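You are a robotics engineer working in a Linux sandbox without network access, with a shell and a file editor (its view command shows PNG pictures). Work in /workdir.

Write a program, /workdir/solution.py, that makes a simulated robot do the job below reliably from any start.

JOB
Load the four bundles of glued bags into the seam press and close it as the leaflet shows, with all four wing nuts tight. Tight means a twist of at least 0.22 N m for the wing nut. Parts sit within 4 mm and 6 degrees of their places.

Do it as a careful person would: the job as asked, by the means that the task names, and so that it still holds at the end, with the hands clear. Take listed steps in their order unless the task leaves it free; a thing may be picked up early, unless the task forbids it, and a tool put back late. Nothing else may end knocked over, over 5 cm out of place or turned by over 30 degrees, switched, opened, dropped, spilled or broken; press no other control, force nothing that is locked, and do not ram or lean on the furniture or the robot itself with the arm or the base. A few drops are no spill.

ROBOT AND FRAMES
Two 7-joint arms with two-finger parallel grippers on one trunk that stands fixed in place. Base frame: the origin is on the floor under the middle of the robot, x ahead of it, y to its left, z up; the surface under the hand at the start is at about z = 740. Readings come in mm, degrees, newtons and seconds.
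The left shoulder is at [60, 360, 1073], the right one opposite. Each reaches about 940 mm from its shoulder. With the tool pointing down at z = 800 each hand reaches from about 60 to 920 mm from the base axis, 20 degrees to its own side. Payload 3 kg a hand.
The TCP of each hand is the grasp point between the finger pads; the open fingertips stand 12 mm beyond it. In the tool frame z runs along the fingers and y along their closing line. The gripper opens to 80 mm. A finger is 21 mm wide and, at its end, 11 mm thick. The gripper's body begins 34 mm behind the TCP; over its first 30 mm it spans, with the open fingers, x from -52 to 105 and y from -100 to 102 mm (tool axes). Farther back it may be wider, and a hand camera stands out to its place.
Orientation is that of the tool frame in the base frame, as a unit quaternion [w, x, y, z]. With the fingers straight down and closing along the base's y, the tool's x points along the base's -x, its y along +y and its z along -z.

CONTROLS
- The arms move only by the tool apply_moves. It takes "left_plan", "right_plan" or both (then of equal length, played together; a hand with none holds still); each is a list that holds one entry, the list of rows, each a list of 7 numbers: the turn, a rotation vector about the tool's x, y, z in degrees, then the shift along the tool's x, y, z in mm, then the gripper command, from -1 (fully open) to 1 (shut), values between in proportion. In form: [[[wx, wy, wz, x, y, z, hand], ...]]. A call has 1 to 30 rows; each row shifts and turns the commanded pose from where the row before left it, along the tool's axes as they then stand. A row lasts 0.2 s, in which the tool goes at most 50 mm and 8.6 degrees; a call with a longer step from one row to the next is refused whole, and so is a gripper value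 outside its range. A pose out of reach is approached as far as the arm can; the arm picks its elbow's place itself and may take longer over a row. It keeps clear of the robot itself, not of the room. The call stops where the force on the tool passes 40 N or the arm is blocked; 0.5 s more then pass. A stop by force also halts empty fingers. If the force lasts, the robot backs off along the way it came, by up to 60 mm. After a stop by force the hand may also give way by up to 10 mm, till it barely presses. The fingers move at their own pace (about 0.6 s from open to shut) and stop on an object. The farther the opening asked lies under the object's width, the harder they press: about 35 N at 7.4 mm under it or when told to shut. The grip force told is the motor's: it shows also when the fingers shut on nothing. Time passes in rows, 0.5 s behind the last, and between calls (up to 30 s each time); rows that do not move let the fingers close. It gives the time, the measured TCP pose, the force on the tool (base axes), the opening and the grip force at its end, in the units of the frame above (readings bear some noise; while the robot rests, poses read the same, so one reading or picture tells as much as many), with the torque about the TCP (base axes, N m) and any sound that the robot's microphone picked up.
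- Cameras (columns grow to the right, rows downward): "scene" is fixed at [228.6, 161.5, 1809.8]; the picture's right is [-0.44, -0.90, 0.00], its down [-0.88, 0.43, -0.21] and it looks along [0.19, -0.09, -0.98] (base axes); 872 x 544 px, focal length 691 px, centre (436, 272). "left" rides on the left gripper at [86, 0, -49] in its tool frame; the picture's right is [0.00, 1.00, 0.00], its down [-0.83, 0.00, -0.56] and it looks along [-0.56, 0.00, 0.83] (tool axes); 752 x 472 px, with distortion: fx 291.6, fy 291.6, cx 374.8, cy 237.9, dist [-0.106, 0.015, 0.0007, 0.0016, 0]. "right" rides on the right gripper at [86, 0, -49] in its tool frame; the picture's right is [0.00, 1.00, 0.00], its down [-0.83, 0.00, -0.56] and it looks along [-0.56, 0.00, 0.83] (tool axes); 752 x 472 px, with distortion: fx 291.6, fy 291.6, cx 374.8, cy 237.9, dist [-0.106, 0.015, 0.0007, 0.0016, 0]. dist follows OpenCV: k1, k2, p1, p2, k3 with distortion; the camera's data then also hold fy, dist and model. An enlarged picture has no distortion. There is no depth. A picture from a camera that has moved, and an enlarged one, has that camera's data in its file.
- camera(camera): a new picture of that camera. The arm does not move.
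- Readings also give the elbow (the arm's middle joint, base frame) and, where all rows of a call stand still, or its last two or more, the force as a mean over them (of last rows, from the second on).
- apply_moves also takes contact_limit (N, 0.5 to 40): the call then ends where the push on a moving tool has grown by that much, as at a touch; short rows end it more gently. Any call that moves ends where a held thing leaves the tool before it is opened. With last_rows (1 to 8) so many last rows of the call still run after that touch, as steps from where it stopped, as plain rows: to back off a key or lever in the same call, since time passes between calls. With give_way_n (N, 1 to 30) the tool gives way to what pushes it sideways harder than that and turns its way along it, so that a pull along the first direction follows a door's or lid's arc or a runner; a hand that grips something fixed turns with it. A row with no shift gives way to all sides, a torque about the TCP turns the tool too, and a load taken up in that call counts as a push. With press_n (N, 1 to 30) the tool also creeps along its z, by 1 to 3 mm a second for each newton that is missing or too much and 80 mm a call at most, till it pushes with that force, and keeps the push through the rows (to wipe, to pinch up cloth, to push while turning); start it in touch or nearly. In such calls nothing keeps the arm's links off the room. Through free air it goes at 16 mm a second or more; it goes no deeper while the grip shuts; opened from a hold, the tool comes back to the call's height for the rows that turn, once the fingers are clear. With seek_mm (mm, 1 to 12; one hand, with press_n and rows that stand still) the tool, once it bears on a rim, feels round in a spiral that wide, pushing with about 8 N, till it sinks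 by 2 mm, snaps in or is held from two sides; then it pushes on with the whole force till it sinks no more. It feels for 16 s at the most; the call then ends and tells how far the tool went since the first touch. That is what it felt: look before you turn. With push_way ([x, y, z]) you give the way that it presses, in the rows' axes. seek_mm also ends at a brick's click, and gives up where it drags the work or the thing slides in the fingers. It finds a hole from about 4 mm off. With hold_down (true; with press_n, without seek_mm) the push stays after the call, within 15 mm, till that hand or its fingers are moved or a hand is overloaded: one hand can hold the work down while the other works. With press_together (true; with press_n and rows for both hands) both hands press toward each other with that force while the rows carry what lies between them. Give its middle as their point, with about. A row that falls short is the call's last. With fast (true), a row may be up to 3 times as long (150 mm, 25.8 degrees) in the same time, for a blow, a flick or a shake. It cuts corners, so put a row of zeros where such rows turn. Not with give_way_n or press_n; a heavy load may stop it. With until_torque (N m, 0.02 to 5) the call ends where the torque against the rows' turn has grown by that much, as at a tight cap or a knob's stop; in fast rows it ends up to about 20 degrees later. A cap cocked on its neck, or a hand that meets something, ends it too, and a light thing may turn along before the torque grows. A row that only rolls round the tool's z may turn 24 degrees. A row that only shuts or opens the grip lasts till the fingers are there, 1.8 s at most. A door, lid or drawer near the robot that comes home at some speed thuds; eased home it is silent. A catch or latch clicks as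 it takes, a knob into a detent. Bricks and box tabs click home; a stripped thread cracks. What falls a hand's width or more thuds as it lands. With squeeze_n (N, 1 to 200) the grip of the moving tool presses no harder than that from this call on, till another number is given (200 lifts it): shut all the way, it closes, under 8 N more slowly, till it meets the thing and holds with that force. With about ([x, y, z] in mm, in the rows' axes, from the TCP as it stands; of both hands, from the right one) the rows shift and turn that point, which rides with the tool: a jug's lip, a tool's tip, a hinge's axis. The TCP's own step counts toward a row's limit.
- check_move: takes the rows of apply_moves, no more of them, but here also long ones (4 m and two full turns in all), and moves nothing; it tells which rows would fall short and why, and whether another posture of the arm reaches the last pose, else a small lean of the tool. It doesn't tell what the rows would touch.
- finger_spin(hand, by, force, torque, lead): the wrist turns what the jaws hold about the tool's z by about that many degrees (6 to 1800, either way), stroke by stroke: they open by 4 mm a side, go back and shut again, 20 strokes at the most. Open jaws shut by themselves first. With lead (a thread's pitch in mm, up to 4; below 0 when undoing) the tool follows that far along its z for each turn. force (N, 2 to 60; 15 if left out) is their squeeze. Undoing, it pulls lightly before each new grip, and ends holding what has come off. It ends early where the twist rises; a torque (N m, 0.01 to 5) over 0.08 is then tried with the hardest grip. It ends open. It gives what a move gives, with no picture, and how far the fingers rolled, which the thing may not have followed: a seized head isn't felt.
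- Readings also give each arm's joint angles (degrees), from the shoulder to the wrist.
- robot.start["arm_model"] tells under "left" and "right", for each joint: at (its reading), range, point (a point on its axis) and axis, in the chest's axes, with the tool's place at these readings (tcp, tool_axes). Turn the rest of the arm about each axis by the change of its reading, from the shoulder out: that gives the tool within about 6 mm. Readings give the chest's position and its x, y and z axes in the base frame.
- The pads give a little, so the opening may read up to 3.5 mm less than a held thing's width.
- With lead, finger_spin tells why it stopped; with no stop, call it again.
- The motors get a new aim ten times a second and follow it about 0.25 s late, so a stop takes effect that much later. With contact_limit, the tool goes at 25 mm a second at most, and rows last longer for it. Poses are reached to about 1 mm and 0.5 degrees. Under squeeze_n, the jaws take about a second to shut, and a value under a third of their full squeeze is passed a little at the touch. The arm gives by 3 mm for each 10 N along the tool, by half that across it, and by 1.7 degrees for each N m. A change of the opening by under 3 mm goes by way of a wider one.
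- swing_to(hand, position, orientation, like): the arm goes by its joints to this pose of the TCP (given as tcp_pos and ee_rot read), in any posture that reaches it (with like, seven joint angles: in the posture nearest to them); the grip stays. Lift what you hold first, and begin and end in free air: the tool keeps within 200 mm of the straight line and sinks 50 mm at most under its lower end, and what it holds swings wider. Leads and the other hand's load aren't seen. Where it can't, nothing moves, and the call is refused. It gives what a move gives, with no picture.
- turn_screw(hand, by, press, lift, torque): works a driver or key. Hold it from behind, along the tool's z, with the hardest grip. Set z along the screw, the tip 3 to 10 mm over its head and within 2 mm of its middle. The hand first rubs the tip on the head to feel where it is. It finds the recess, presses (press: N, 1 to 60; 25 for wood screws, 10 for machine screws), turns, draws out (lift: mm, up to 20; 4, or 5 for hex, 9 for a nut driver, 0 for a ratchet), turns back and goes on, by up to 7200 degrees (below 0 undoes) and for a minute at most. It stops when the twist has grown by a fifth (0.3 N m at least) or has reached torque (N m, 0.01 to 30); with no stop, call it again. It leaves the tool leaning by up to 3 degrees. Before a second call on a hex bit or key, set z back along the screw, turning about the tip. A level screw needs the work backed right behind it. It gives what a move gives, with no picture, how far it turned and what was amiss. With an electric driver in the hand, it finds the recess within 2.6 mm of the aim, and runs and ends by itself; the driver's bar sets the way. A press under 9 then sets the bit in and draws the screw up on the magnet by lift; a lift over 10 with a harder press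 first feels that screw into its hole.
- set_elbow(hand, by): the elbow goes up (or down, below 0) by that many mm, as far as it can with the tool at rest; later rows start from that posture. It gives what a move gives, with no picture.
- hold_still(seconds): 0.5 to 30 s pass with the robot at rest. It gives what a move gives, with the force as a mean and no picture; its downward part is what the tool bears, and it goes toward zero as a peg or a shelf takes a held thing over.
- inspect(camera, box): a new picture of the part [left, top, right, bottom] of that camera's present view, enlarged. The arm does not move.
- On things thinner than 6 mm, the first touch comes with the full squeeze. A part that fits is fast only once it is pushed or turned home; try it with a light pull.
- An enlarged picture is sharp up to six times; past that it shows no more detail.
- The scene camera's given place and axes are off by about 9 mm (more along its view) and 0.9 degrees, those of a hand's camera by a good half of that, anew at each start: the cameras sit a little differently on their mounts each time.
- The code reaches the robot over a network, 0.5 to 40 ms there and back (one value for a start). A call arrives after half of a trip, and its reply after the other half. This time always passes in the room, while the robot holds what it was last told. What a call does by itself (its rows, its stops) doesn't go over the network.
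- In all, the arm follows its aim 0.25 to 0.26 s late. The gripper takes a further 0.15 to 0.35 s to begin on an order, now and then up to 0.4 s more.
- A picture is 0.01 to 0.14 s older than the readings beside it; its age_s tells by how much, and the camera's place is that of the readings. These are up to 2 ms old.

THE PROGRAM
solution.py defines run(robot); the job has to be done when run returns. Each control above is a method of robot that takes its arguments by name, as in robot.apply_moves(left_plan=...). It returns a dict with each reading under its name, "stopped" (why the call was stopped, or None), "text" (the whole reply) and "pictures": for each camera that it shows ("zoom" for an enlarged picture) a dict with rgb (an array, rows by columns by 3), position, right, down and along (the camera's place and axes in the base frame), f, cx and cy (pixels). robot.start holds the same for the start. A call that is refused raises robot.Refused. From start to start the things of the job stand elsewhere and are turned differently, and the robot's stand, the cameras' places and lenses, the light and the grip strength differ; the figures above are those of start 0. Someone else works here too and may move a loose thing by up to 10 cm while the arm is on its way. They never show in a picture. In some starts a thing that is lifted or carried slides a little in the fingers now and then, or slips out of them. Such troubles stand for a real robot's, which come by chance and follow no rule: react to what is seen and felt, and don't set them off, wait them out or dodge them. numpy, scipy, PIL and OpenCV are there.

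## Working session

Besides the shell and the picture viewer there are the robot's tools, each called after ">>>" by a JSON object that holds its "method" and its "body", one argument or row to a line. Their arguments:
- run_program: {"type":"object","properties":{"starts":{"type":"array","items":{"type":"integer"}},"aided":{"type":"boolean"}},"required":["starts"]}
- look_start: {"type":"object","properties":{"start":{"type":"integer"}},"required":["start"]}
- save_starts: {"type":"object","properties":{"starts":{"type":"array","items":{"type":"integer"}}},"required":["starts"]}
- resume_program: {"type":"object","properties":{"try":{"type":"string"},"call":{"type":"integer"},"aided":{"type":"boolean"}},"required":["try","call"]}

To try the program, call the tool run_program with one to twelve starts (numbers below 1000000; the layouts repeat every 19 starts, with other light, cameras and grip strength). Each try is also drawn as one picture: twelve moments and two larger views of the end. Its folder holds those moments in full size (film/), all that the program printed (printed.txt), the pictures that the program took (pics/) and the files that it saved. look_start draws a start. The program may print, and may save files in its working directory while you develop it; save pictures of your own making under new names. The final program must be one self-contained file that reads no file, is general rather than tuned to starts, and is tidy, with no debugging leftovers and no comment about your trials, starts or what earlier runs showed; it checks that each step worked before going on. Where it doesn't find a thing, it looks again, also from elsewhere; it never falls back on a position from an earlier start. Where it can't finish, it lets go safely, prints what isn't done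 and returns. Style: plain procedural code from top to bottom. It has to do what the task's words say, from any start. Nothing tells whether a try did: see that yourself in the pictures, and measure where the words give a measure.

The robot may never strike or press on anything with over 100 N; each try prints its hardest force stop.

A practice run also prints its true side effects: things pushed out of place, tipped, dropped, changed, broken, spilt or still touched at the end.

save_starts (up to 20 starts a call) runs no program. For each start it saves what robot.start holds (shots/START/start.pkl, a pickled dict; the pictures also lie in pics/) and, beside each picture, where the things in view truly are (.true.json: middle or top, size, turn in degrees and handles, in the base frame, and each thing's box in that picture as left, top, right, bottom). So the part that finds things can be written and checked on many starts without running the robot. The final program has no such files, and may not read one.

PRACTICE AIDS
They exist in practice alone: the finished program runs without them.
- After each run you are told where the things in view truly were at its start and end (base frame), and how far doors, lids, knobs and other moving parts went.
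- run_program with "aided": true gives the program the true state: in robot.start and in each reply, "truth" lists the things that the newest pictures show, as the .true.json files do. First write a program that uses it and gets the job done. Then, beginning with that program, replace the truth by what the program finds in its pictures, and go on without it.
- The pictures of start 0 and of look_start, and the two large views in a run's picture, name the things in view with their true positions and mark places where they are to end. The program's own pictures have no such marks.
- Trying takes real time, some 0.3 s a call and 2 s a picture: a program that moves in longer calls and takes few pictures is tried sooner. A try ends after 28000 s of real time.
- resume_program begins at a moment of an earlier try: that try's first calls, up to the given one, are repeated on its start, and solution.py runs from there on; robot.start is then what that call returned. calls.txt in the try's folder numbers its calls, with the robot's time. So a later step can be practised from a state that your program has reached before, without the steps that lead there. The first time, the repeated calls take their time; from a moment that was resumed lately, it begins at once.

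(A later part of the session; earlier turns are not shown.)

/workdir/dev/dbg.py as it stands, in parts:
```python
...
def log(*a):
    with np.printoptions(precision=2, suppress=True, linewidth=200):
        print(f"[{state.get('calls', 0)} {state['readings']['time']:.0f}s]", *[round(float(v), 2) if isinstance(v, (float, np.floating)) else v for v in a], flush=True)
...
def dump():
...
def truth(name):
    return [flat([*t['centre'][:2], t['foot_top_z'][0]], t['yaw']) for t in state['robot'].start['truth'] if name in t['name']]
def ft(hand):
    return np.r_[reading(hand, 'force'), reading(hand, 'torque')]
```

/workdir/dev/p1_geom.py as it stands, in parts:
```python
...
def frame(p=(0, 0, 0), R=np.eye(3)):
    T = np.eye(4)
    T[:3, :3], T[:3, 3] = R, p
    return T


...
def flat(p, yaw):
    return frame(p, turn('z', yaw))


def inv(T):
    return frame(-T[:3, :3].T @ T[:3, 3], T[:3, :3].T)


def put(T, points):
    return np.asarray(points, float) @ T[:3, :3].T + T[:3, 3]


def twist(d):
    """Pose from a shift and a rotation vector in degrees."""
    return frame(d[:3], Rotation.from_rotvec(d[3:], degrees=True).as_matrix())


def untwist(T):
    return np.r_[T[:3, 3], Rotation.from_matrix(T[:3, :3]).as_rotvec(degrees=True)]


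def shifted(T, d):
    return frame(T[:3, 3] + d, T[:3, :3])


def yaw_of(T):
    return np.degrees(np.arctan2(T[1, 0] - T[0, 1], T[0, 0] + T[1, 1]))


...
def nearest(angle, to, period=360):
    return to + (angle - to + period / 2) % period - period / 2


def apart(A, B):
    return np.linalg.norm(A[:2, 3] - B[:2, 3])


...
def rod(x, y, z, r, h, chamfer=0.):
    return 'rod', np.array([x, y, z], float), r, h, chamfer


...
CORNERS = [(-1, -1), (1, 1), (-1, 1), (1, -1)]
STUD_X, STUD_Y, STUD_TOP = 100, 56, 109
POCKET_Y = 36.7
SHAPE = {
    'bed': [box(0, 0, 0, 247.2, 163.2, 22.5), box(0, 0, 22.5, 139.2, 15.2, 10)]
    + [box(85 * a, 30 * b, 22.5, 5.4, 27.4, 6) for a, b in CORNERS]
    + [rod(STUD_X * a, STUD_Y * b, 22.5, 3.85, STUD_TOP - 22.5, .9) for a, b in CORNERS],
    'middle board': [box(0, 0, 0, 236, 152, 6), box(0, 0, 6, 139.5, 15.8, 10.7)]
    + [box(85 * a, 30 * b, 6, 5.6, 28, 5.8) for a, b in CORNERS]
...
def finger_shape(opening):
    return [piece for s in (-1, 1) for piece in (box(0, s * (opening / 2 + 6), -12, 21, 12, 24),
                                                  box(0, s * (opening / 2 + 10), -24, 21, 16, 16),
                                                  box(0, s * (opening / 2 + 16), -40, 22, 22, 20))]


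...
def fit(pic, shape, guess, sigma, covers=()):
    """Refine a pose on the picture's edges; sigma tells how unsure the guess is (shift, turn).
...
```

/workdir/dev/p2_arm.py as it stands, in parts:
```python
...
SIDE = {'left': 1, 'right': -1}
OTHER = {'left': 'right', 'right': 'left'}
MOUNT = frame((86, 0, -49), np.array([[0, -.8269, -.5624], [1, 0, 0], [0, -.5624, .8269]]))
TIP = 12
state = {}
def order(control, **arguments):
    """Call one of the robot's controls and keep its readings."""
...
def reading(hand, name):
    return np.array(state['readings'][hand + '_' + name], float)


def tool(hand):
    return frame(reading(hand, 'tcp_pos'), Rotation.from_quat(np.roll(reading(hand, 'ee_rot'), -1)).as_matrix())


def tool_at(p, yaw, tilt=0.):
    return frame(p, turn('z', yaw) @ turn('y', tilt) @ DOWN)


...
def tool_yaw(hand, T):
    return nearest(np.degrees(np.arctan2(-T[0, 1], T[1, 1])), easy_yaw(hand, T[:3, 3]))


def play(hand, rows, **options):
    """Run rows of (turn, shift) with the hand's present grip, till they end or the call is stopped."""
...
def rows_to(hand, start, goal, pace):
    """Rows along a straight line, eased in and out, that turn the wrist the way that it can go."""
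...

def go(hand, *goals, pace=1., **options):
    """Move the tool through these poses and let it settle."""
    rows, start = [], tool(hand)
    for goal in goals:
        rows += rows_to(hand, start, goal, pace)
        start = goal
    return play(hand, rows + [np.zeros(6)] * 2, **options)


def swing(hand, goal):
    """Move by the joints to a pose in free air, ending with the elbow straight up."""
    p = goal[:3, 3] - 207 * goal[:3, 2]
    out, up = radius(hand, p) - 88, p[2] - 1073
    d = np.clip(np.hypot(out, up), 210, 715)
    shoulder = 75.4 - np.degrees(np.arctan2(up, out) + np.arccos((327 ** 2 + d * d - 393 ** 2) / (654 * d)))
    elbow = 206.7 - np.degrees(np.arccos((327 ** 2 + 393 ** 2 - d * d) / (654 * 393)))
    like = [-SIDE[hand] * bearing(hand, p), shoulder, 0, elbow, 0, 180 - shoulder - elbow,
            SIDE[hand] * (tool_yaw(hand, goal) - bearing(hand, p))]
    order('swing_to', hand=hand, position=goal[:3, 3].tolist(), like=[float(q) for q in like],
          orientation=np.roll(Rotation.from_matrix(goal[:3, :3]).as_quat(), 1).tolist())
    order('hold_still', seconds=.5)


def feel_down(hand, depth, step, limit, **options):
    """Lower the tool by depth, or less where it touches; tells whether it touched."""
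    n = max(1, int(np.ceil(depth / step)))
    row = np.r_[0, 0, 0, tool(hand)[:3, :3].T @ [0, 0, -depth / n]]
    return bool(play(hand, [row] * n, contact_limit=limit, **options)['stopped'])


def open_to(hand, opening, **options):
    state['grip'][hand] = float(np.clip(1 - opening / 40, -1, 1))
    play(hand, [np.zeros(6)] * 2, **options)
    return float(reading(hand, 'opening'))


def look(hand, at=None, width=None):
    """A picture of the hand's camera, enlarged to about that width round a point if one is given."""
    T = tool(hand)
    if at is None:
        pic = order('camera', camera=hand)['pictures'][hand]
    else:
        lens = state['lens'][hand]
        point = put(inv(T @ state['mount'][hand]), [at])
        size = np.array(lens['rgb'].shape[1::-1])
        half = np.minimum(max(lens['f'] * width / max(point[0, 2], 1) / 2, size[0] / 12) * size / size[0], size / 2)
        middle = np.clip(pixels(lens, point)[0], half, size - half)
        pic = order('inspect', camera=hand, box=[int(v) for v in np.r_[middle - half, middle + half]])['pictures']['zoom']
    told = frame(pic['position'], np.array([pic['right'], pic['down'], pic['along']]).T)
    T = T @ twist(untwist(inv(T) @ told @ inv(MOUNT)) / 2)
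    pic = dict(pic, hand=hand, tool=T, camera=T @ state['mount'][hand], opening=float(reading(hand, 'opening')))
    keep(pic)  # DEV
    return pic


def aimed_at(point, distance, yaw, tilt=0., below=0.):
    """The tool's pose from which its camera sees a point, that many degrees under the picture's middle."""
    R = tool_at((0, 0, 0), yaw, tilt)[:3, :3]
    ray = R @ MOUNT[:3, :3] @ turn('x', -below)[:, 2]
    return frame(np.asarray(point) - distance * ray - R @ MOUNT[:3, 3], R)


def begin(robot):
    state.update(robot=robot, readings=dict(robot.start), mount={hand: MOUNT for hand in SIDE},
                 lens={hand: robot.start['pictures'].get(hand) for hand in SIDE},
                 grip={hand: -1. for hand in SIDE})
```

View /workdir/pics/a.png

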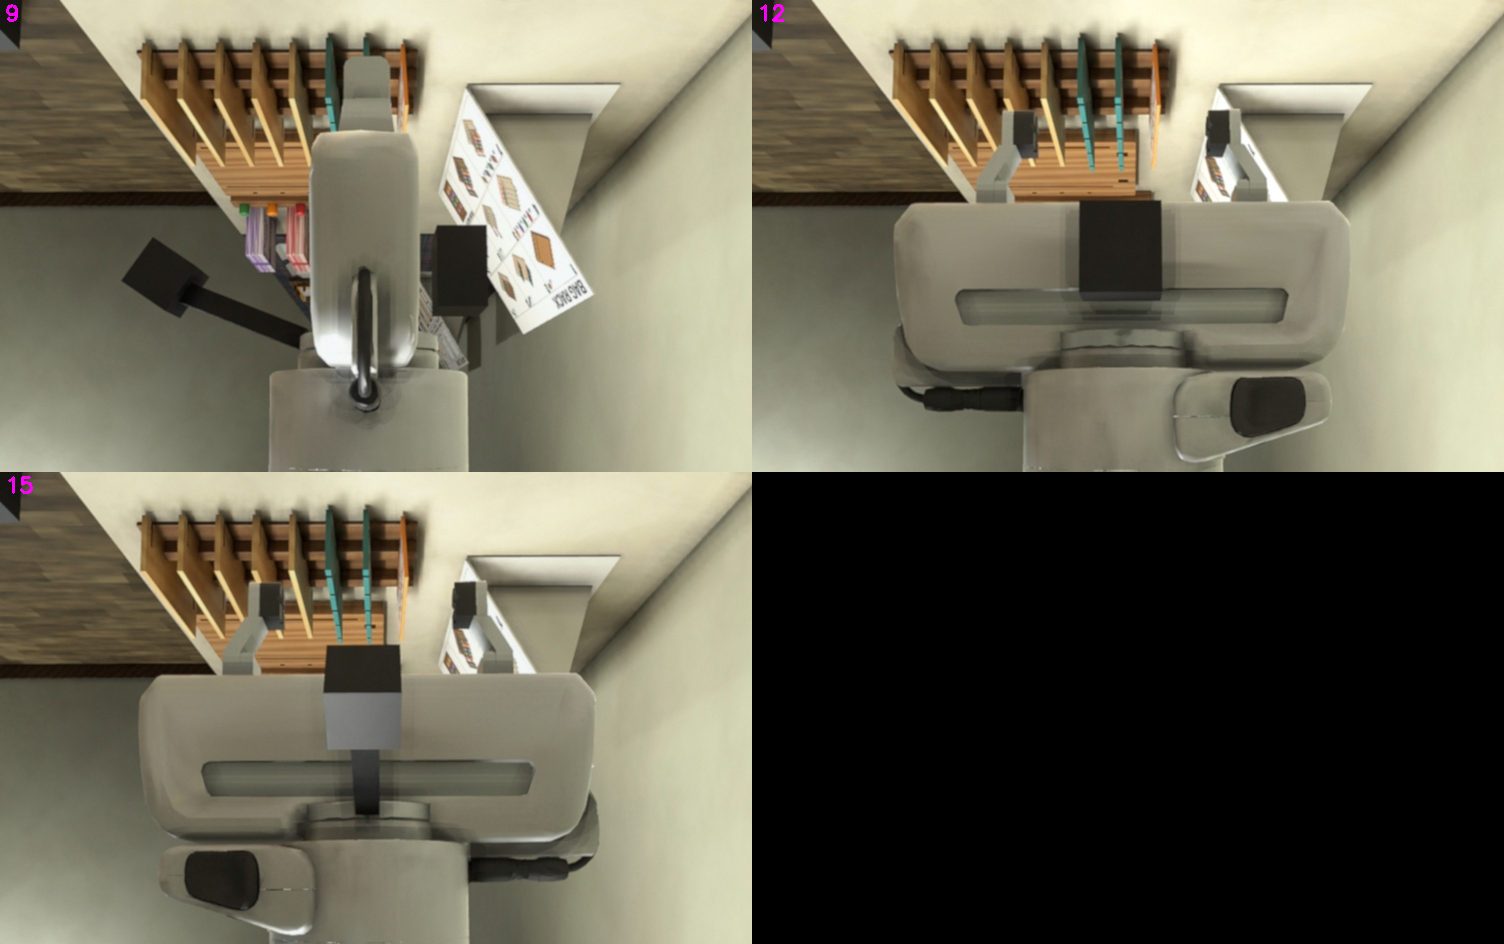

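```bash
cd /workdir/dev; python - <<'EOF'
s=open('p2_arm.py').read()
a=s.index('def go(hand'); b=s.index('def swing(')
s=s[:a]+'''def go(hand, *goals, pace=1., **options):
    """Move the tool through these poses and let it settle."""
    rows, start = [], tool(hand)
    for goal in goals:
        rows += rows_to(hand, start, goal, pace)
        start = goal
    return play(hand, rows + [np.zeros(6)] * 2, **options)


def glide(hand, *goals, pace=.3, limit=None, give_way=30):
    """A short move in the yielding mode, which is the exact one; tells whether the tool touched something."""
    options = {'contact_limit': limit} if limit else {}
    return bool(go(hand, *goals, pace=pace, give_way_n=give_way, **options)['stopped'])


'''+s[b:]
a=s.index('def feel_down('); b=s.index('def open_to(')
s=s[:a]+s[b:]
s=s.replace("""    told = frame(pic['position'], np.array([pic['right'], pic['down'], pic['along']]).T)
    T = T @ twist(untwist(inv(T) @ told @ inv(MOUNT)) / 2)
""","")
open('p2_arm.py','w').write(s)
s=open('p1_geom.py').read()
s=s.replace('POCKET_Y = 36.7','POCKET_Y = 37.5')
open('p1_geom.py','w').write(s)
EOF
cat > e7.py <<'EOF'

def up(T, dz):
    return shifted(T, [0, 0, dz])
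def level(T):
    return flat(T[:3, 3], yaw_of(T))
def calibrate(hand, bed):
    views = []
    centre = put(bed, [0, 0, 45])
    for yaw, tilt in ((0, 30), (-20, 0), (-85, 0), (-150, 0), (-75, 25)):
        swing(hand, aimed_at(centre, 330, yaw * SIDE[hand], tilt, -6))
        pic = look(hand, centre, 400)
        T, q = fit(pic, SHAPE['bed'], bed, [7, 7, 5, .7, .7, 1.5])
        told = frame(pic['position'], np.array([pic['right'], pic['down'], pic['along']]).T)
        G = pic['tool'] @ twist(untwist(inv(pic['tool']) @ told @ inv(MOUNT)) / 2)
        views.append((G, inv(pic['camera']) @ T))
    def miss(x):
        B = flat(x[6:9], x[9])
        out = [untwist(inv(G) @ B @ inv(C) @ inv(MOUNT @ twist(x[:6]))) / [.5, .5, .5, .1, .1, .1] for G, C in views]
        return np.r_[np.ravel(out), x[:3] / 4, x[3:6] / .5, (x[8] - 740) / 1.]
    s = least_squares(miss, np.r_[np.zeros(6), bed[:3, 3], yaw_of(bed)], loss='soft_l1', f_scale=2)
    log('mount', s.x, 'rms', np.sqrt((s.fun ** 2).mean()))
    state['mount'][hand] = MOUNT @ twist(s.x[:6])
    return flat(s.x[6:9], s.x[9])

def rise(hand, z=950):
    if tool(hand)[2, 3] < z - 5:
        go(hand, up(tool(hand), z - tool(hand)[2, 3]))
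def park(hand):
    G = tool_at([560, 340 * SIDE[hand], 1230], -45 * SIDE[hand])
    if np.linalg.norm(tool(hand)[:3, 3] - G[:3, 3]) > 20:
        rise(hand)
        swing(hand, G)
def fresh(name, W):
    key = {'top board': 'green', 'middle board': 'middle'}.get(name, name)
    c = [flat([*t['centre'][:2], t['foot_top_z'][0]], t['yaw'] + 90 * (name == 'clamp bar')) for t in state['readings']['truth'] if key in t['name']]
    c = min(c, key=lambda T: apart(T, W)) if c else W
    return flat(c[:3, 3], nearest(yaw_of(c), yaw_of(W), 180)) if 4 < apart(c, W) < 110 else W

def pick(hand, name, W, yaw, turn_, tipz, opening, width):
    park(OTHER[hand])
    W = flat(W[:3, 3], yaw if name == 'washer' else nearest(yaw_of(W), yaw - turn_, 180))
    rel = tool_at([0, 0, tipz + TIP], turn_)
    rise(hand)
    swing(hand, up(W @ rel, 190 - tipz))
    for k in range(2):
        go(hand, up(W @ rel, 115))
        pic = look(hand, None if width > 200 else put(W, [0, 0, 10]), width * 2)
        W1 = fresh(name, W)
        if W1 is W: break
        log('moved', apart(W, W1)); W = W1
    W2, q = fit(pic, SHAPE[name], W, [2, 2, .7, .1, .1, 2 if name != 'washer' else .01])
    log('pick', name, untwist(inv(W) @ W2), q)
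    W2 = level(W2)
    G = W2 @ rel
    state['grip'][hand] = 1 - opening / 40
    glide(hand, up(G, 26), pace=.5, limit=None)
    pic = look(hand, None if width > 100 else put(W, [0, 0, 10]), width * 1.5)
    W3, q = fit(pic, SHAPE[name], W2, [1, 1, .7, .1, .1, 1 if name != 'washer' else .01])
    log('  close', untwist(inv(W2) @ W3), q)
    G = level(W3) @ rel
    log('  touch', glide(hand, up(G, 21), G, pace=.08, limit=4), tool(hand)[:3, 3] - G[:3, 3])
    o = open_to(hand, 0)
    log('  opening', o, ft(hand), reading(hand, 'gripper_force'))
    assert o > 5
    go(hand, up(tool(hand), 900 - 752), pace=.6)
    return inv(rel)

def in_hand(hand, name, held, width=None, pic=None):
    pic = pic or look(hand, None if width is None else put(tool(hand) @ held, [0, 0, 5]), width)
    W, q = fit(pic, SHAPE[name], pic['tool'] @ held, [1.5, 1, 1, 1, 1, 1 if name != 'washer' else .01])
    new = inv(pic['tool']) @ W
    log('  in hand', name, untwist(inv(held) @ new), q, new[:3, 3])
    return new

def bundle(h, W, base, name, side, z, covers):
    held = pick(h, 'bundle', W, -90 * SIDE[h], 0, 11.5, 61, 160)
    place = flat([0, POCKET_Y * side, z], nearest(0, -90 * SIDE[h] - yaw_of(base), 180))
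    goal = base @ place @ inv(held)
    go(h, up(goal, 130))
    go(h, up(goal, 28), pace=.6)
    pic = look(h)
    held = in_hand(h, 'bundle', held, pic=pic)
    B, q = fit(pic, SHAPE[name], base, [2, 2, 1, .1, .1, .4], [(SHAPE['bundle'], tool(h) @ held)] + covers)
    log('  base', untwist(inv(base) @ B), q)
    goal = B @ place @ inv(held)
    goal = tool_at(goal[:3, 3], tool_yaw(h, goal))
    log('  touch', glide(h, up(goal, 22), up(goal, -3), pace=.04, limit=4), tool(h)[:3, 3] - goal[:3, 3], ft(h))
    pic = look(h)
    held = in_hand(h, 'bundle', held, pic=pic)
    B, q = fit(pic, SHAPE[name], B, [1, 1, 1, .1, .1, .4], [(SHAPE['bundle'], tool(h) @ held)] + covers)
    log('  result', untwist(inv(B @ place) @ tool(h) @ held), q)
    open_to(h, 61)
    glide(h, up(tool(h), 40))
    go(h, up(goal, 130))
    return SHAPE['bundle'], base @ place

def board(h, name, W, bed, z, tipz):
    held = pick(h, name, W, -90 * SIDE[h], 0, tipz, 40, 300)
    in_hand(h, name, held)
    place = flat([0, 0, STUD_TOP], nearest(0, -90 * SIDE[h] - yaw_of(bed), 180))
    goal = bed @ place @ inv(held)
    go(h, up(goal, 40), pace=.6)
    go(h, up(goal, 12))
    o = OTHER[h]
    swing(o, aimed_at(put(bed, [0, 0, 80]), 400, 90 * SIDE[h], -15, -8))
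    pic = look(o, put(bed, [0, 0, 80]), 380)
    B, q = fit(pic, SHAPE['bed'], bed, [2, 2, 2, .1, .1, .5], [(SHAPE[name], tool(h) @ held)])
    P, q2 = fit(pic, SHAPE[name], tool(h) @ held, [2, 2, 2, .7, .7, .7], [(finger_shape(16), tool(h))])
    log('  observer', untwist(inv(bed) @ B), q, untwist(inv(B @ place) @ P), q2)
    held = inv(tool(h)) @ P
    goal = B @ place @ inv(held)
    log('  touch', glide(h, up(goal, 5), up(goal, -10), pace=.04, limit=4), tool(h)[:3, 3] - goal[:3, 3], ft(h))
    look(o, put(bed, [0, 0, 80]), 380)
    log('  touch', glide(h, up(tool(h), z + 6 - STUD_TOP), pace=.07, limit=5, give_way=2), tool(h)[:3, 3] - goal[:3, 3], ft(h))
    open_to(h, 22)
    go(h, up(goal, 80))
    pic = look(o, put(bed, [0, 0, 80]), 380)
    P, q2 = fit(pic, SHAPE[name], B @ flat([0, 0, z], 0), [2, 2, 2, .7, .7, .7], [(finger_shape(16), tool(h))])
    log('  result', untwist(inv(B) @ P), q2)
    return bed @ inv(B) @ P

def relay(h, name, W, yaw, turn_, tipz, opening, width, to):
    held = pick(h, name, W, yaw, turn_, tipz, opening, width)
    goal = to @ inv(held)
    go(h, up(goal, 140)); go(h, up(goal, 10))
    glide(h, up(goal, -3), pace=.04, limit=3)
    open_to(h, opening)
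    go(h, up(goal, 140))
    return to

def studs(z, which=CORNERS):
    return [rod(STUD_X * a, STUD_Y * b, z, 3.85, STUD_TOP - z, .9) for a, b in which]

def bar(h, W, bed, end, yaw):
    held = pick(h, 'clamp bar', W, yaw, 0, 2.5, 31, 160)
    place = flat([STUD_X * end, 0, STUD_TOP], nearest(90, yaw - yaw_of(bed), 180))
    goal = bed @ place @ inv(held)
    go(h, up(goal, 40), pace=.6)
    go(h, shifted(goal, bed[:3, :3] @ [end * 35, 0, 15]))
    pic = look(h)
    held = in_hand(h, 'clamp bar', held, pic=pic)
    B, q = fit(pic, studs(74), bed, [2, 2, 1, .1, .1, .4], [(SHAPE['clamp bar'], tool(h) @ held)])
    log('  base', untwist(inv(bed) @ B), q)
    goal = B @ place @ inv(held)
    glide(h, up(goal, 6), pace=.2)
    look(h)
    log('  touch', glide(h, up(tool(h), -16), pace=.03, limit=3), tool(h)[:3, 3] - goal[:3, 3], ft(h))
    look(h)
    log('  touch', glide(h, up(tool(h), -30), pace=.05, limit=4, give_way=2), tool(h)[:3, 3] - goal[:3, 3], ft(h))
    open_to(h, 32)
    go(h, up(goal, 80))

def aim(h, name, held, bed, c, yaw, z):
    S = flat(put(bed, [STUD_X * c[0], STUD_Y * c[1], STUD_TOP]), 0)
    one = [rod(0, 0, z - STUD_TOP, 3.85, STUD_TOP - z, .9)]
    def goal():
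        G = tool_at(S[:3, 3], yaw)
        return shifted(G, -G[:3, :3] @ held[:3, 3])
    go(h, up(goal(), 50), pace=.6)
    for k in range(2):
        if k: glide(h, up(goal(), 14))
        pic = look(h, put(S, [0, 0, 5]), 80) if k else look(h, put(S, [0, 0, -5]), 50)
        if k: held = in_hand(h, name, held, pic=pic)
        S2, q = fit(pic, one, S, [1.5, 1.5, .7, .05, .05, .01], [(SHAPE[name], tool(h) @ held)])
        S3, q3 = fit(pic, one, S2, [5, 5, 5, .05, .05, .01], [(SHAPE[name], tool(h) @ held)])
        log('  stud', tool(h)[:3, :3].T @ (S2 - S)[:3, 3], q, 'free', tool(h)[:3, :3].T @ (S3 - S)[:3, 3])
        S = S2
    return goal(), held

def washer(h, W, bed, c, yaw):
    held = pick(h, 'washer', W, yaw, 0, 2, 30, 40)
    goal, held = aim(h, 'washer', held, bed, c, yaw, 86)
    log('  touch', glide(h, up(goal, 5), up(goal, -10), pace=.03, limit=3), tool(h)[:3, 3] - goal[:3, 3], ft(h))
    in_hand(h, 'washer', held, 70)
    log('  touch', glide(h, up(tool(h), -16), pace=.05, limit=4, give_way=2), tool(h)[:3, 3] - goal[:3, 3], ft(h))
    open_to(h, 32)
    go(h, up(goal, 80))

def main(robot):
    bed0 = truth('bed')[0]
    park('right')
    bedL = calibrate('left', bed0)
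    park('left')
    bedR = calibrate('right', bed0)
    state['beds'] = bedL, bedR
    B = truth('bundle')
    bars = [T @ flat([0, 0, 0], 90) for T in truth('clamp')]
    c = bundle('left', B[0], bedL, 'bed', 1, 22.5, [])
    bundle('right', B[1], bedR, 'bed', -1, 22.5, [c])
    bars[0] = relay('right', 'clamp bar', bars[0], 90, 0, 2.5, 31, 160, flat([390, -210, 740], 90))
    M = board('right', 'middle board', truth('middle')[0], bedR, 40, 7.5)
    c = bundle('right', B[2], M, 'middle board', 1, 6, [])
    bundle('right', B[3], M, 'middle board', -1, 6, [c])
    board('left', 'top board', truth('green')[0], bedL, 64, 14)
    bar('right', bars[0], bedR, -1, 0)
    bar('right', bars[1], bedR, 1, 0)
    Ws = truth('washer')
    washer('left', Ws[1], bedL, (-1, -1), 0)
    washer('left', Ws[3], bedL, (-1, 1), 0)
    washer('right', Ws[0], bedR, (1, 1), 0)
    washer('right', Ws[2], bedR, (1, -1), 0)
    rise('right')

def run(robot):
    begin(robot)
    try:
        main(robot)
    finally:
        dump()
EOF
cat p1_geom.py dbg.py p2_arm.py e7.py > ../solution.py
```

```text
(no output)
```

>>> {"method": "run_program", "body": {
  "starts": [0],
  "aided": true
}}

```text
start 0: the program crashed; ended at 284 s after 184 calls; force stops 0; side effects: none; picture: runs/012_start0/film.png
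truly, at the start (base frame, mm): press bed middle [400.0, 74.0, 794.0], turned -89.0 degrees; glued sleeve bundle middle [327.0, -224.0, 749.0], turned 99.0 degrees; glued sleeve bundle middle [410.0, -185.0, 749.0], turned -90.0 degrees; thin middle board middle [352.0, 367.0, 748.0], turned -91.0 degrees; glued sleeve bundle middle [482.0, -154.0, 749.0], turned -90.0 degrees; glued sleeve bundle middle [576.0, -181.0, 749.0], turned -90.0 degrees; green top board middle [562.0, 428.0, 756.0], turned -98.0 degrees; clamp bar middle [513.0, 90.0, 746.0], turned 0.0 degrees; clamp bar middle [586.0, -10.0, 746.0], turned 21.0 degrees; thick washer middle [655.0, 36.0, 744.0], turned -62.0 degrees; thick washer middle [630.0, 179.0, 744.0], turned -171.0 degrees; thick washer middle [289.0, -89.0, 744.0], turned -67.0 degrees; thick washer middle [662.0, 231.0, 744.0], turned 87.0 degrees; wing nut middle [531.0, 228.0, 751.0], turned 117.0 degrees; wing nut middle [572.0, 157.0, 751.0], turned 147.0 degrees; wing nut middle [269.0, 88.0, 751.0], turned 80.0 degrees
truly, at the end (base frame, mm): press bed middle [390.0, 73.0, 794.0], turned -89.0 degrees; thin middle board middle [390.0, 74.0, 790.0], turned -89.0 degrees; glued sleeve bundle middle [481.0, -153.0, 749.0], turned -89.0 degrees; glued sleeve bundle middle [361.0, 73.0, 803.0], turned -89.0 degrees; green top board middle [398.0, 73.0, 865.0], turned -89.0 degrees; clamp bar middle [406.0, -169.0, 746.0], turned -1.0 degrees; clamp bar middle [586.0, -10.0, 746.0], turned 21.0 degrees; thick washer middle [655.0, 36.0, 744.0], turned -62.0 degrees; thick washer middle [630.0, 179.0, 744.0], turned -171.0 degrees; thick washer middle [289.0, -89.0, 744.0], turned -67.0 degrees; thick washer middle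 [662.0, 231.0, 744.0], turned 87.0 degrees; wing nut middle [531.0, 228.0, 751.0], turned 117.0 degrees; wing nut middle [572.0, 157.0, 751.0], turned 147.0 degrees; wing nut middle [269.0, 88.0, 751.0], turned 80.0 degrees; wing nut middle [679.0, -152.0, 751.0], turned 163.0 degrees; cross wall middle [390.0, -575.0, 778.0], turned -90.0 degrees
28s]   touch True [ 0.22 -1.14 11.2 ] [ 0.4  -0.6   1.    0.1   0.   -0.01]
[144 228s]   in hand bundle [ 0.03  0.03  0.06  0.02 -0.11 -0.01] 0.95 [-0.99  0.19 22.6 ]
[144 228s]   result [-0.09 -0.12 11.22  0.38  0.42  0.1 ] 0.25
[154 243s] pick top board [-0.27 -1.79  1.25  0.01 -0.04  0.01] 0.73
[156 245s]   close [ 0.96  2.2   0.67 -0.03  0.04 -0.08] 0.91
[157 248s]   touch False [-2.82 -0.16 -0.72]
[158 250s]   opening 16.1 [ 0.2   0.    1.   -0.28 -0.01  0.02] 34.9
[160 252s]   in hand top board [-0.09 -0.04 -0.03 -0.29  0.02 -0.22] 0.89 [ 0.09 -0.04 26.03]
[165 261s]   observer [-0.43 -0.98 -0.37  0.   -0.   -0.09] 0.35 [-1.99  1.23  7.61  0.19 -0.25 -0.06] 0.58
[166 263s]     * apply_moves ['stopped in row 9 (left hand): touch']
[166 263s]   touch True [0.99 0.25 1.91] [-0.2  -0.3  -2.2   0.11  0.02  0.02]
[168 264s]     * apply_moves ['stopped in row 3 (left hand): touch']
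[168 264s]   touch True [0.99 0.35 1.91] [-0.3   0.7  -3.   -0.04 -0.01  0.04]
[171 267s]   result [ 2.17  2.11 63.24 -0.25  0.16 -0.25] 0.14
[177 278s] moved 44.01
[179 280s] pick clamp bar [ 2.18  0.05  0.07 -0.   -0.01 -0.13] 1.0
[180 281s]     * apply_moves ['right hand out of reach, approached as far as the arm can: row 1 (row 1: joint 7 at its end (1 is at the shoulder); short by 7.0 mm and 0.0 degrees)']
[181 281s]   close [-0.06 -0.06 -0.2  -0.    0.    0.04] 1.0
[182 282s]     * apply_moves ['right hand out of reach, approached as far as the arm can: row 1 (row 1: joint 7 at its end (1 is at the shoulder); short by 1.0 mm and 0.0 degrees)']
[183 283s]     * apply_moves ['right hand out of reach, approached as far as the arm can: row 1 (row 1: joint 7 at its end (1 is at the shoulder); short by 3.0 mm and 0.0 degrees)']
[183 283s]   touch False [  1.95   2.32 114.83]
[184 284s]   opening 0.2 [ 0.7  -1.    0.2   0.02  0.    0.02] 26.2
real 197.95640301704407
Traceback (most recent call last):
  File "solution.py", line 654, in run
    main(robot)
    ~~~~^^^^^^^
  File "solution.py", line 642, in main
    bar('right', bars[0], bedR, -1, 0)
    ~~~^^^^^^^^^^^^^^^^^^^^^^^^^^^^^^^
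  File "solution.py", line 582, in bar
    held = pick(h, 'clamp bar', W, yaw, 0, 2.5, 31, 160)
  File "solution.py", line 511, in pick
    assert o > 5
           ^^^^^
AssertionError
```

```bash
cd /workdir; grep -v 'hand): touch' runs/012_start0/printed.txt | cut -c1-170
```

```text
[17 21s] mount [  5.75  -0.82   1.92  -0.07  -0.18   0.16 399.52  72.99 740.02 -89.01] rms 0.86
[34 41s] mount [ -3.84  -2.     7.23   0.07   0.31   0.57 400.21  74.75 740.37 -89.23] rms 0.76
[40 50s] pick bundle [ 1.31 -0.29 -0.2   0.   -0.01 -0.44] 0.99
[42 52s]   close [-0.47  0.42  0.12 -0.    0.01 -0.  ] 0.97
[43 56s]   touch False [ 1.03  1.01 -0.12]
[44 58s]   opening 53.8 [-0.3  -0.2   0.5  -0.02  0.01  0.02] 34.8
[48 65s]   in hand bundle [ 0.38 -0.19 -0.17  0.05  0.18  0.03] 0.97 [-0.38 -0.19 23.67]
[48 65s]   base [-1.23 -0.52  0.1  -0.    0.    0.26] 0.89
[49 70s]   touch True [ 1.72 -0.68  1.71] [ 1.   -0.4   0.3   0.08 -0.02 -0.04]
[50 70s]   in hand bundle [ 0.04  0.03  0.48 -0.14 -0.16  0.02] 0.98 [-0.42 -0.16 23.2 ]
[50 70s]   result [-0.81  1.08  1.09 -0.19  0.08 -0.04] 0.88
[60 84s] pick bundle [ 0.78 -0.34 -0.24 -0.   -0.01 -0.12] 0.99
[62 86s]   close [-0.45  0.86 -1.17 -0.    0.02 -0.23] 0.92
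[63 90s]   touch False [ 0.93 -0.93  1.01]
[64 92s]   opening 54.1 [-0.5  -0.8  -0.3   0.01  0.    0.01] 34.8
[68 99s]   in hand bundle [ 0.75  0.11  0.41 -0.01  0.08  0.05] 0.98 [-0.75  0.11 23.09]
[68 99s]   base [ 0.17  0.41 -0.16  0.    0.   -0.16] 1.0
[69 104s]   touch True [0.05 0.5  0.3 ] [-0.2   0.8   0.1  -0.08  0.01 -0.01]
[70 104s]   in hand bundle [ 0.    0.09  0.11 -0.01 -0.01  0.01] 0.99 [-0.75  0.2  22.98]
[70 104s]   result [ 0.25 -0.56  0.58 -0.02  0.09  0.02] 0.87
[78 114s] pick clamp bar [ 1.35  0.23 -0.04 -0.   -0.   -0.24] 0.97
[80 116s]   close [-0.83  0.21  0.76 -0.   -0.01 -0.  ] 0.85
[81 119s]   touch True [0.84 0.08 4.88]
[82 120s]   opening 23.5 [-0.2   0.   -0.8   0.1   0.   -0.05] 35.0
[84 125s]     * apply_moves ['heard: thud', 'stopped in row 10 (right hand): the held thing left the tool; the commanded pose is now the measured one']
[93 140s] pick middle board [ 0.77 -0.27  0.12 -0.    0.   -0.19] 0.97
[95 142s]   close [-0.68  1.88 -0.46  0.05  0.02 -0.03] 0.95
[96 145s]   touch False [0.82 0.38 1.54]
[97 147s]   opening 15.7 [ 0.1   0.1   0.3   0.13 -0.05  0.02] 34.7
[99 149s]   in hand middle board [ 0.54  0.13 -0.07  0.38  0.3  -0.02] 0.87 [-0.54  0.13 19.57]
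[104 157s]   observer [0.   0.24 0.97 0.01 0.   0.05] 0.72 [-0.25  0.45 11.61  0.03  0.07  0.14] 0.61
[105 161s]   touch False [ -0.44   0.16 -10.29] [ 0.1   0.1  -1.3   0.   -0.03  0.01]
[107 166s]   touch True [  1.66   1.16 -66.49] [-0.1  -0.2   0.7   0.07 -0.02 -0.01]
[110 170s]   result [-0.71  0.75 41.34  0.26  0.08  0.11] 0.92
[116 178s] pick bundle [-0.4   0.21 -0.16 -0.   -0.01 -0.07] 0.97
[118 180s]   close [ 1.31  0.64 -0.26 -0.    0.    0.23] 0.98
[119 184s]   touch False [ 0.65 -0.82  1.02]
[120 185s]   opening 54.1 [-0.4   0.9   0.1   0.01 -0.02  0.03] 34.4
[121 188s]     * apply_moves ['stopped in row 10 (right hand): the held thing left the tool; the commanded pose is now the measured one']
[124 192s]   in hand bundle [-2.34 -0.81 -0.41  0.02 -0.73  0.61] 0.16 [ 2.34 -0.81 23.91]
[124 192s]   base [-0.41 -0.06  0.76 -0.   -0.01 -0.25] 0.88
[125 198s]   touch False [-1.02 -0.19 -3.32] [-0.2   0.2   0.3  -0.01  0.01 -0.03]
[126 198s]   in hand bundle [-2.04 -0.36 -0.44  0.   -0.22 -0.2 ] 0.41 [ 4.37 -1.19 24.38]
[126 198s]   result [-1.48  0.07 -4.29  0.28 -0.42 -0.03] 0.76
[134 210s] pick bundle [ 0.2   0.24 -0.19 -0.    0.    0.23] 0.87
[136 212s]   close [ 0.75 -0.95  0.2   0.    0.03 -0.01] 0.9
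[137 215s]   touch False [-2.51 -0.25 -2.61]
[138 217s]   opening 53.9 [-0.3   0.1  -0.1   0.02 -0.01  0.04] 35.1
[142 225s]   in hand bundle [ 0.96  0.17  0.83  0.1   0.61 -0.15] 0.99 [-0.96  0.17 22.67]
[142 225s]   base [ 0.83 -0.41 -0.09 -0.    0.   -0.05] 0.29
[143 228s]   touch True [ 0.22 -1.14 11.2 ] [ 0.4  -0.6   1.    0.1   0.   -0.01]
[144 228s]   in hand bundle [ 0.03  0.03  0.06  0.02 -0.11 -0.01] 0.95 [-0.99  0.19 22.6 ]
[144 228s]   result [-0.09 -0.12 11.22  0.38  0.42  0.1 ] 0.25
[154 243s] pick top board [-0.27 -1.79  1.25  0.01 -0.04  0.01] 0.73
[156 245s]   close [ 0.96  2.2   0.67 -0.03  0.04 -0.08] 0.91
[157 248s]   touch False [-2.82 -0.16 -0.72]
[158 250s]   opening 16.1 [ 0.2   0.    1.   -0.28 -0.01  0.02] 34.9
[160 252s]   in hand top board [-0.09 -0.04 -0.03 -0.29  0.02 -0.22] 0.89 [ 0.09 -0.04 26.03]
[165 261s]   observer [-0.43 -0.98 -0.37  0.   -0.   -0.09] 0.35 [-1.99  1.23  7.61  0.19 -0.25 -0.06] 0.58
[166 263s]   touch True [0.99 0.25 1.91] [-0.2  -0.3  -2.2   0.11  0.02  0.02]
[168 264s]   touch True [0.99 0.35 1.91] [-0.3   0.7  -3.   -0.04 -0.01  0.04]
[171 267s]   result [ 2.17  2.11 63.24 -0.25  0.16 -0.25] 0.14
[177 278s] moved 44.01
[179 280s] pick clamp bar [ 2.18  0.05  0.07 -0.   -0.01 -0.13] 1.0
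[180 281s]     * apply_moves ['right hand out of reach, approached as far as the arm can: row 1 (row 1: joint 7 at its end (1 is at the shoulder); short by 7.0 mm and 0.0
[181 281s]   close [-0.06 -0.06 -0.2  -0.    0.    0.04] 1.0
[182 282s]     * apply_moves ['right hand out of reach, approached as far as the arm can: row 1 (row 1: joint 7 at its end (1 is at the shoulder); short by 1.0 mm and 0.0
[183 283s]     * apply_moves ['right hand out of reach, approached as far as the arm can: row 1 (row 1: joint 7 at its end (1 is at the shoulder); short by 3.0 mm and 0.0
[183 283s]   touch False [  1.95   2.32 114.83]
[184 284s]   opening 0.2 [ 0.7  -1.    0.2   0.02  0.    0.02] 26.2
real 197.95640301704407
Traceback (most recent call last):
  File "solution.py", line 654, in run
    main(robot)
    ~~~~^^^^^^^
  File "solution.py", line 642, in main
    bar('right', bars[0], bedR, -1, 0)
    ~~~^^^^^^^^^^^^^^^^^^^^^^^^^^^^^^^
  File "solution.py", line 582, in bar
    held = pick(h, 'clamp bar', W, yaw, 0, 2.5, 31, 160)
  File "solution.py", line 511, in pick
    assert o > 5
           ^^^^^
AssertionError
```

```bash
cd /workdir/dev; python show.py 12 48-50 68-70 78-80 104 116-126 142-144
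```

```text
[5, 8, 11, 14, 17, 22, 25, 28, 31, 34, 40, 42, 48, 50, 60, 62, 68, 70, 78, 80, 93, 95, 99, 104, 106, 110, 116, 118, 124, 126, 134, 136, 142, 144, 154, 156, 160, 165, 167, 171, 177, 179, 181]
```

View /workdir/pics/a.png

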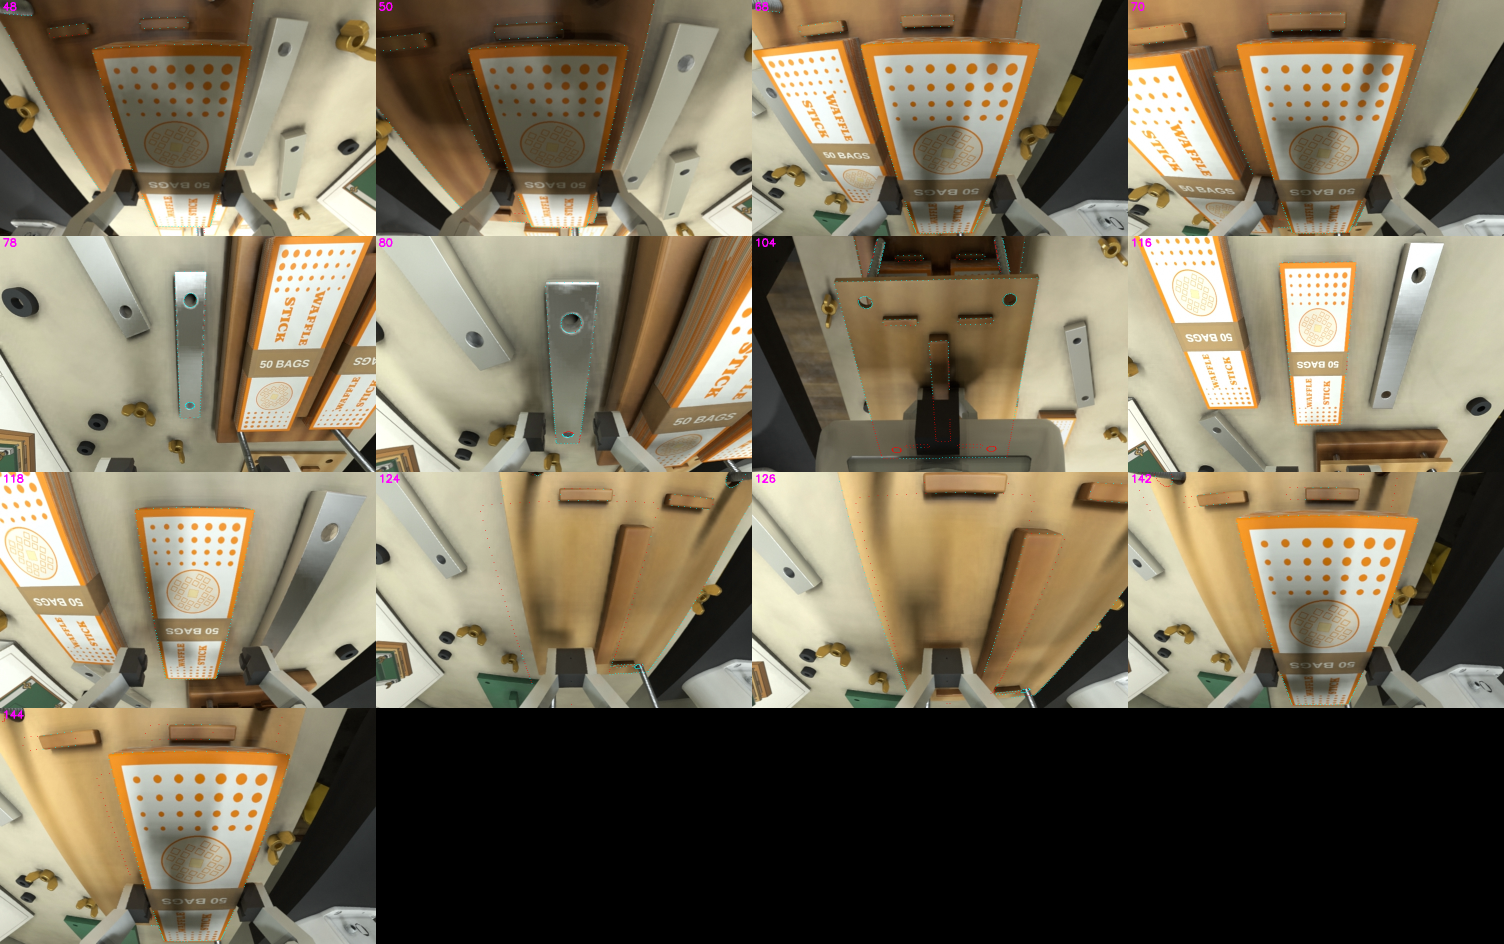

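View /workdir/runs/012_start0/film.png

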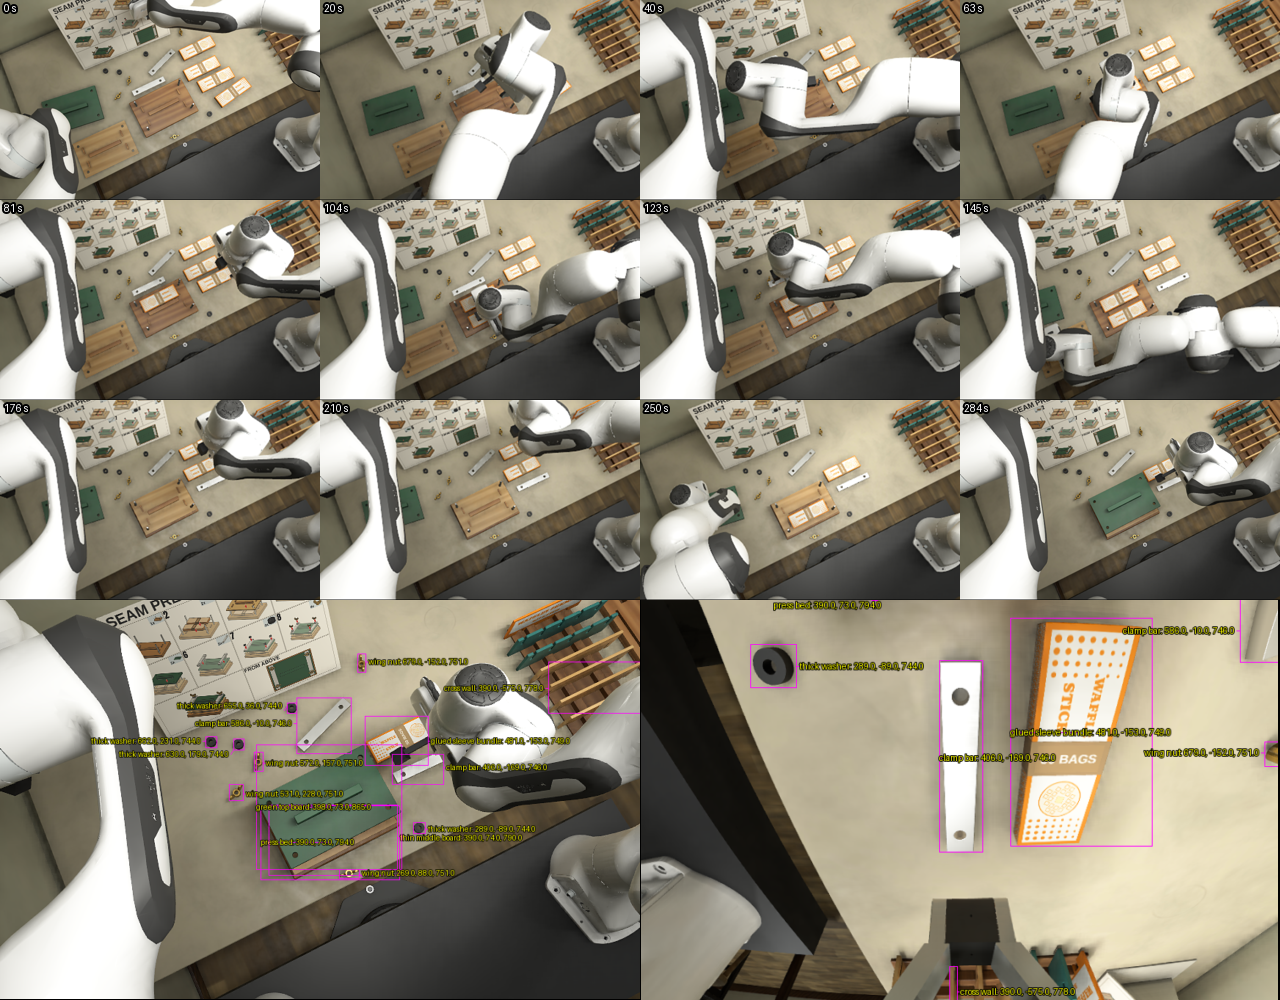

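```bash
cd /workdir/dev; python - <<'EOF'
s=open('e7.py').read()
a=s.index('def main(')
s=s[:a]+'''def main(robot):
    bed0 = truth('bed')[0]
    park('left')
    calibrate('right', bed0)
    h = 'right'
    for name, W, tips, opening in (('bundle', truth('bundle')[3], (8, 11.5, 13, 14, 15, 16), 64), ('clamp bar', truth('clamp')[1] @ flat([0, 0, 0], 90), (2.5, 6, 7.5, 8.5, 9.5), 34)):
        W = flat(W[:3, 3], nearest(yaw_of(W), 90, 180))
        rise(h)
        swing(h, up(W @ tool_at([0, 0, 0], 0), 150))
        look(h); W = fresh(name, W)
        for tipz in tips:
            rel = tool_at([0, 0, tipz + TIP], 0)
            go(h, up(W @ rel, 45))
            pic = look(h); W = fresh(name, W)
            W, q = fit(pic, SHAPE[name], W, [3, 3, 1, .1, .1, 3])
            W = level(W)
            G = W @ rel
            open_to(h, opening)
            glide(h, up(G, 21), G, pace=.15, limit=4)
            o = open_to(h, 0)
            log(name, tipz, q, 'opening', o)
            held = in_hand(h, name, inv(rel))
            r = go(h, up(G, 35), pace=.6)
            held = in_hand(h, name, held)
            log('   ', reading(h, 'opening'), ft(h))
            if reading(h, 'opening') > 10:
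                r = go(h, shifted(G, [0, -40, 35]), shifted(G, [0, 0, 75]), shifted(G, [-40, 0, 35]), up(G, 35))
                order('hold_still', seconds=3)
                held = in_hand(h, name, held)
                log('   ', reading(h, 'opening'), ft(h))
            if reading(h, 'opening') > 10:
                glide(h, up(G, -2), pace=.1, limit=3)
                open_to(h, opening)
    rise('right')

'''+s[s.index('def run('):]
open('e8.py','w').write(s)
EOF
cat p1_geom.py dbg.py p2_arm.py e8.py > ../solution.py
```

```text
(no output)
```

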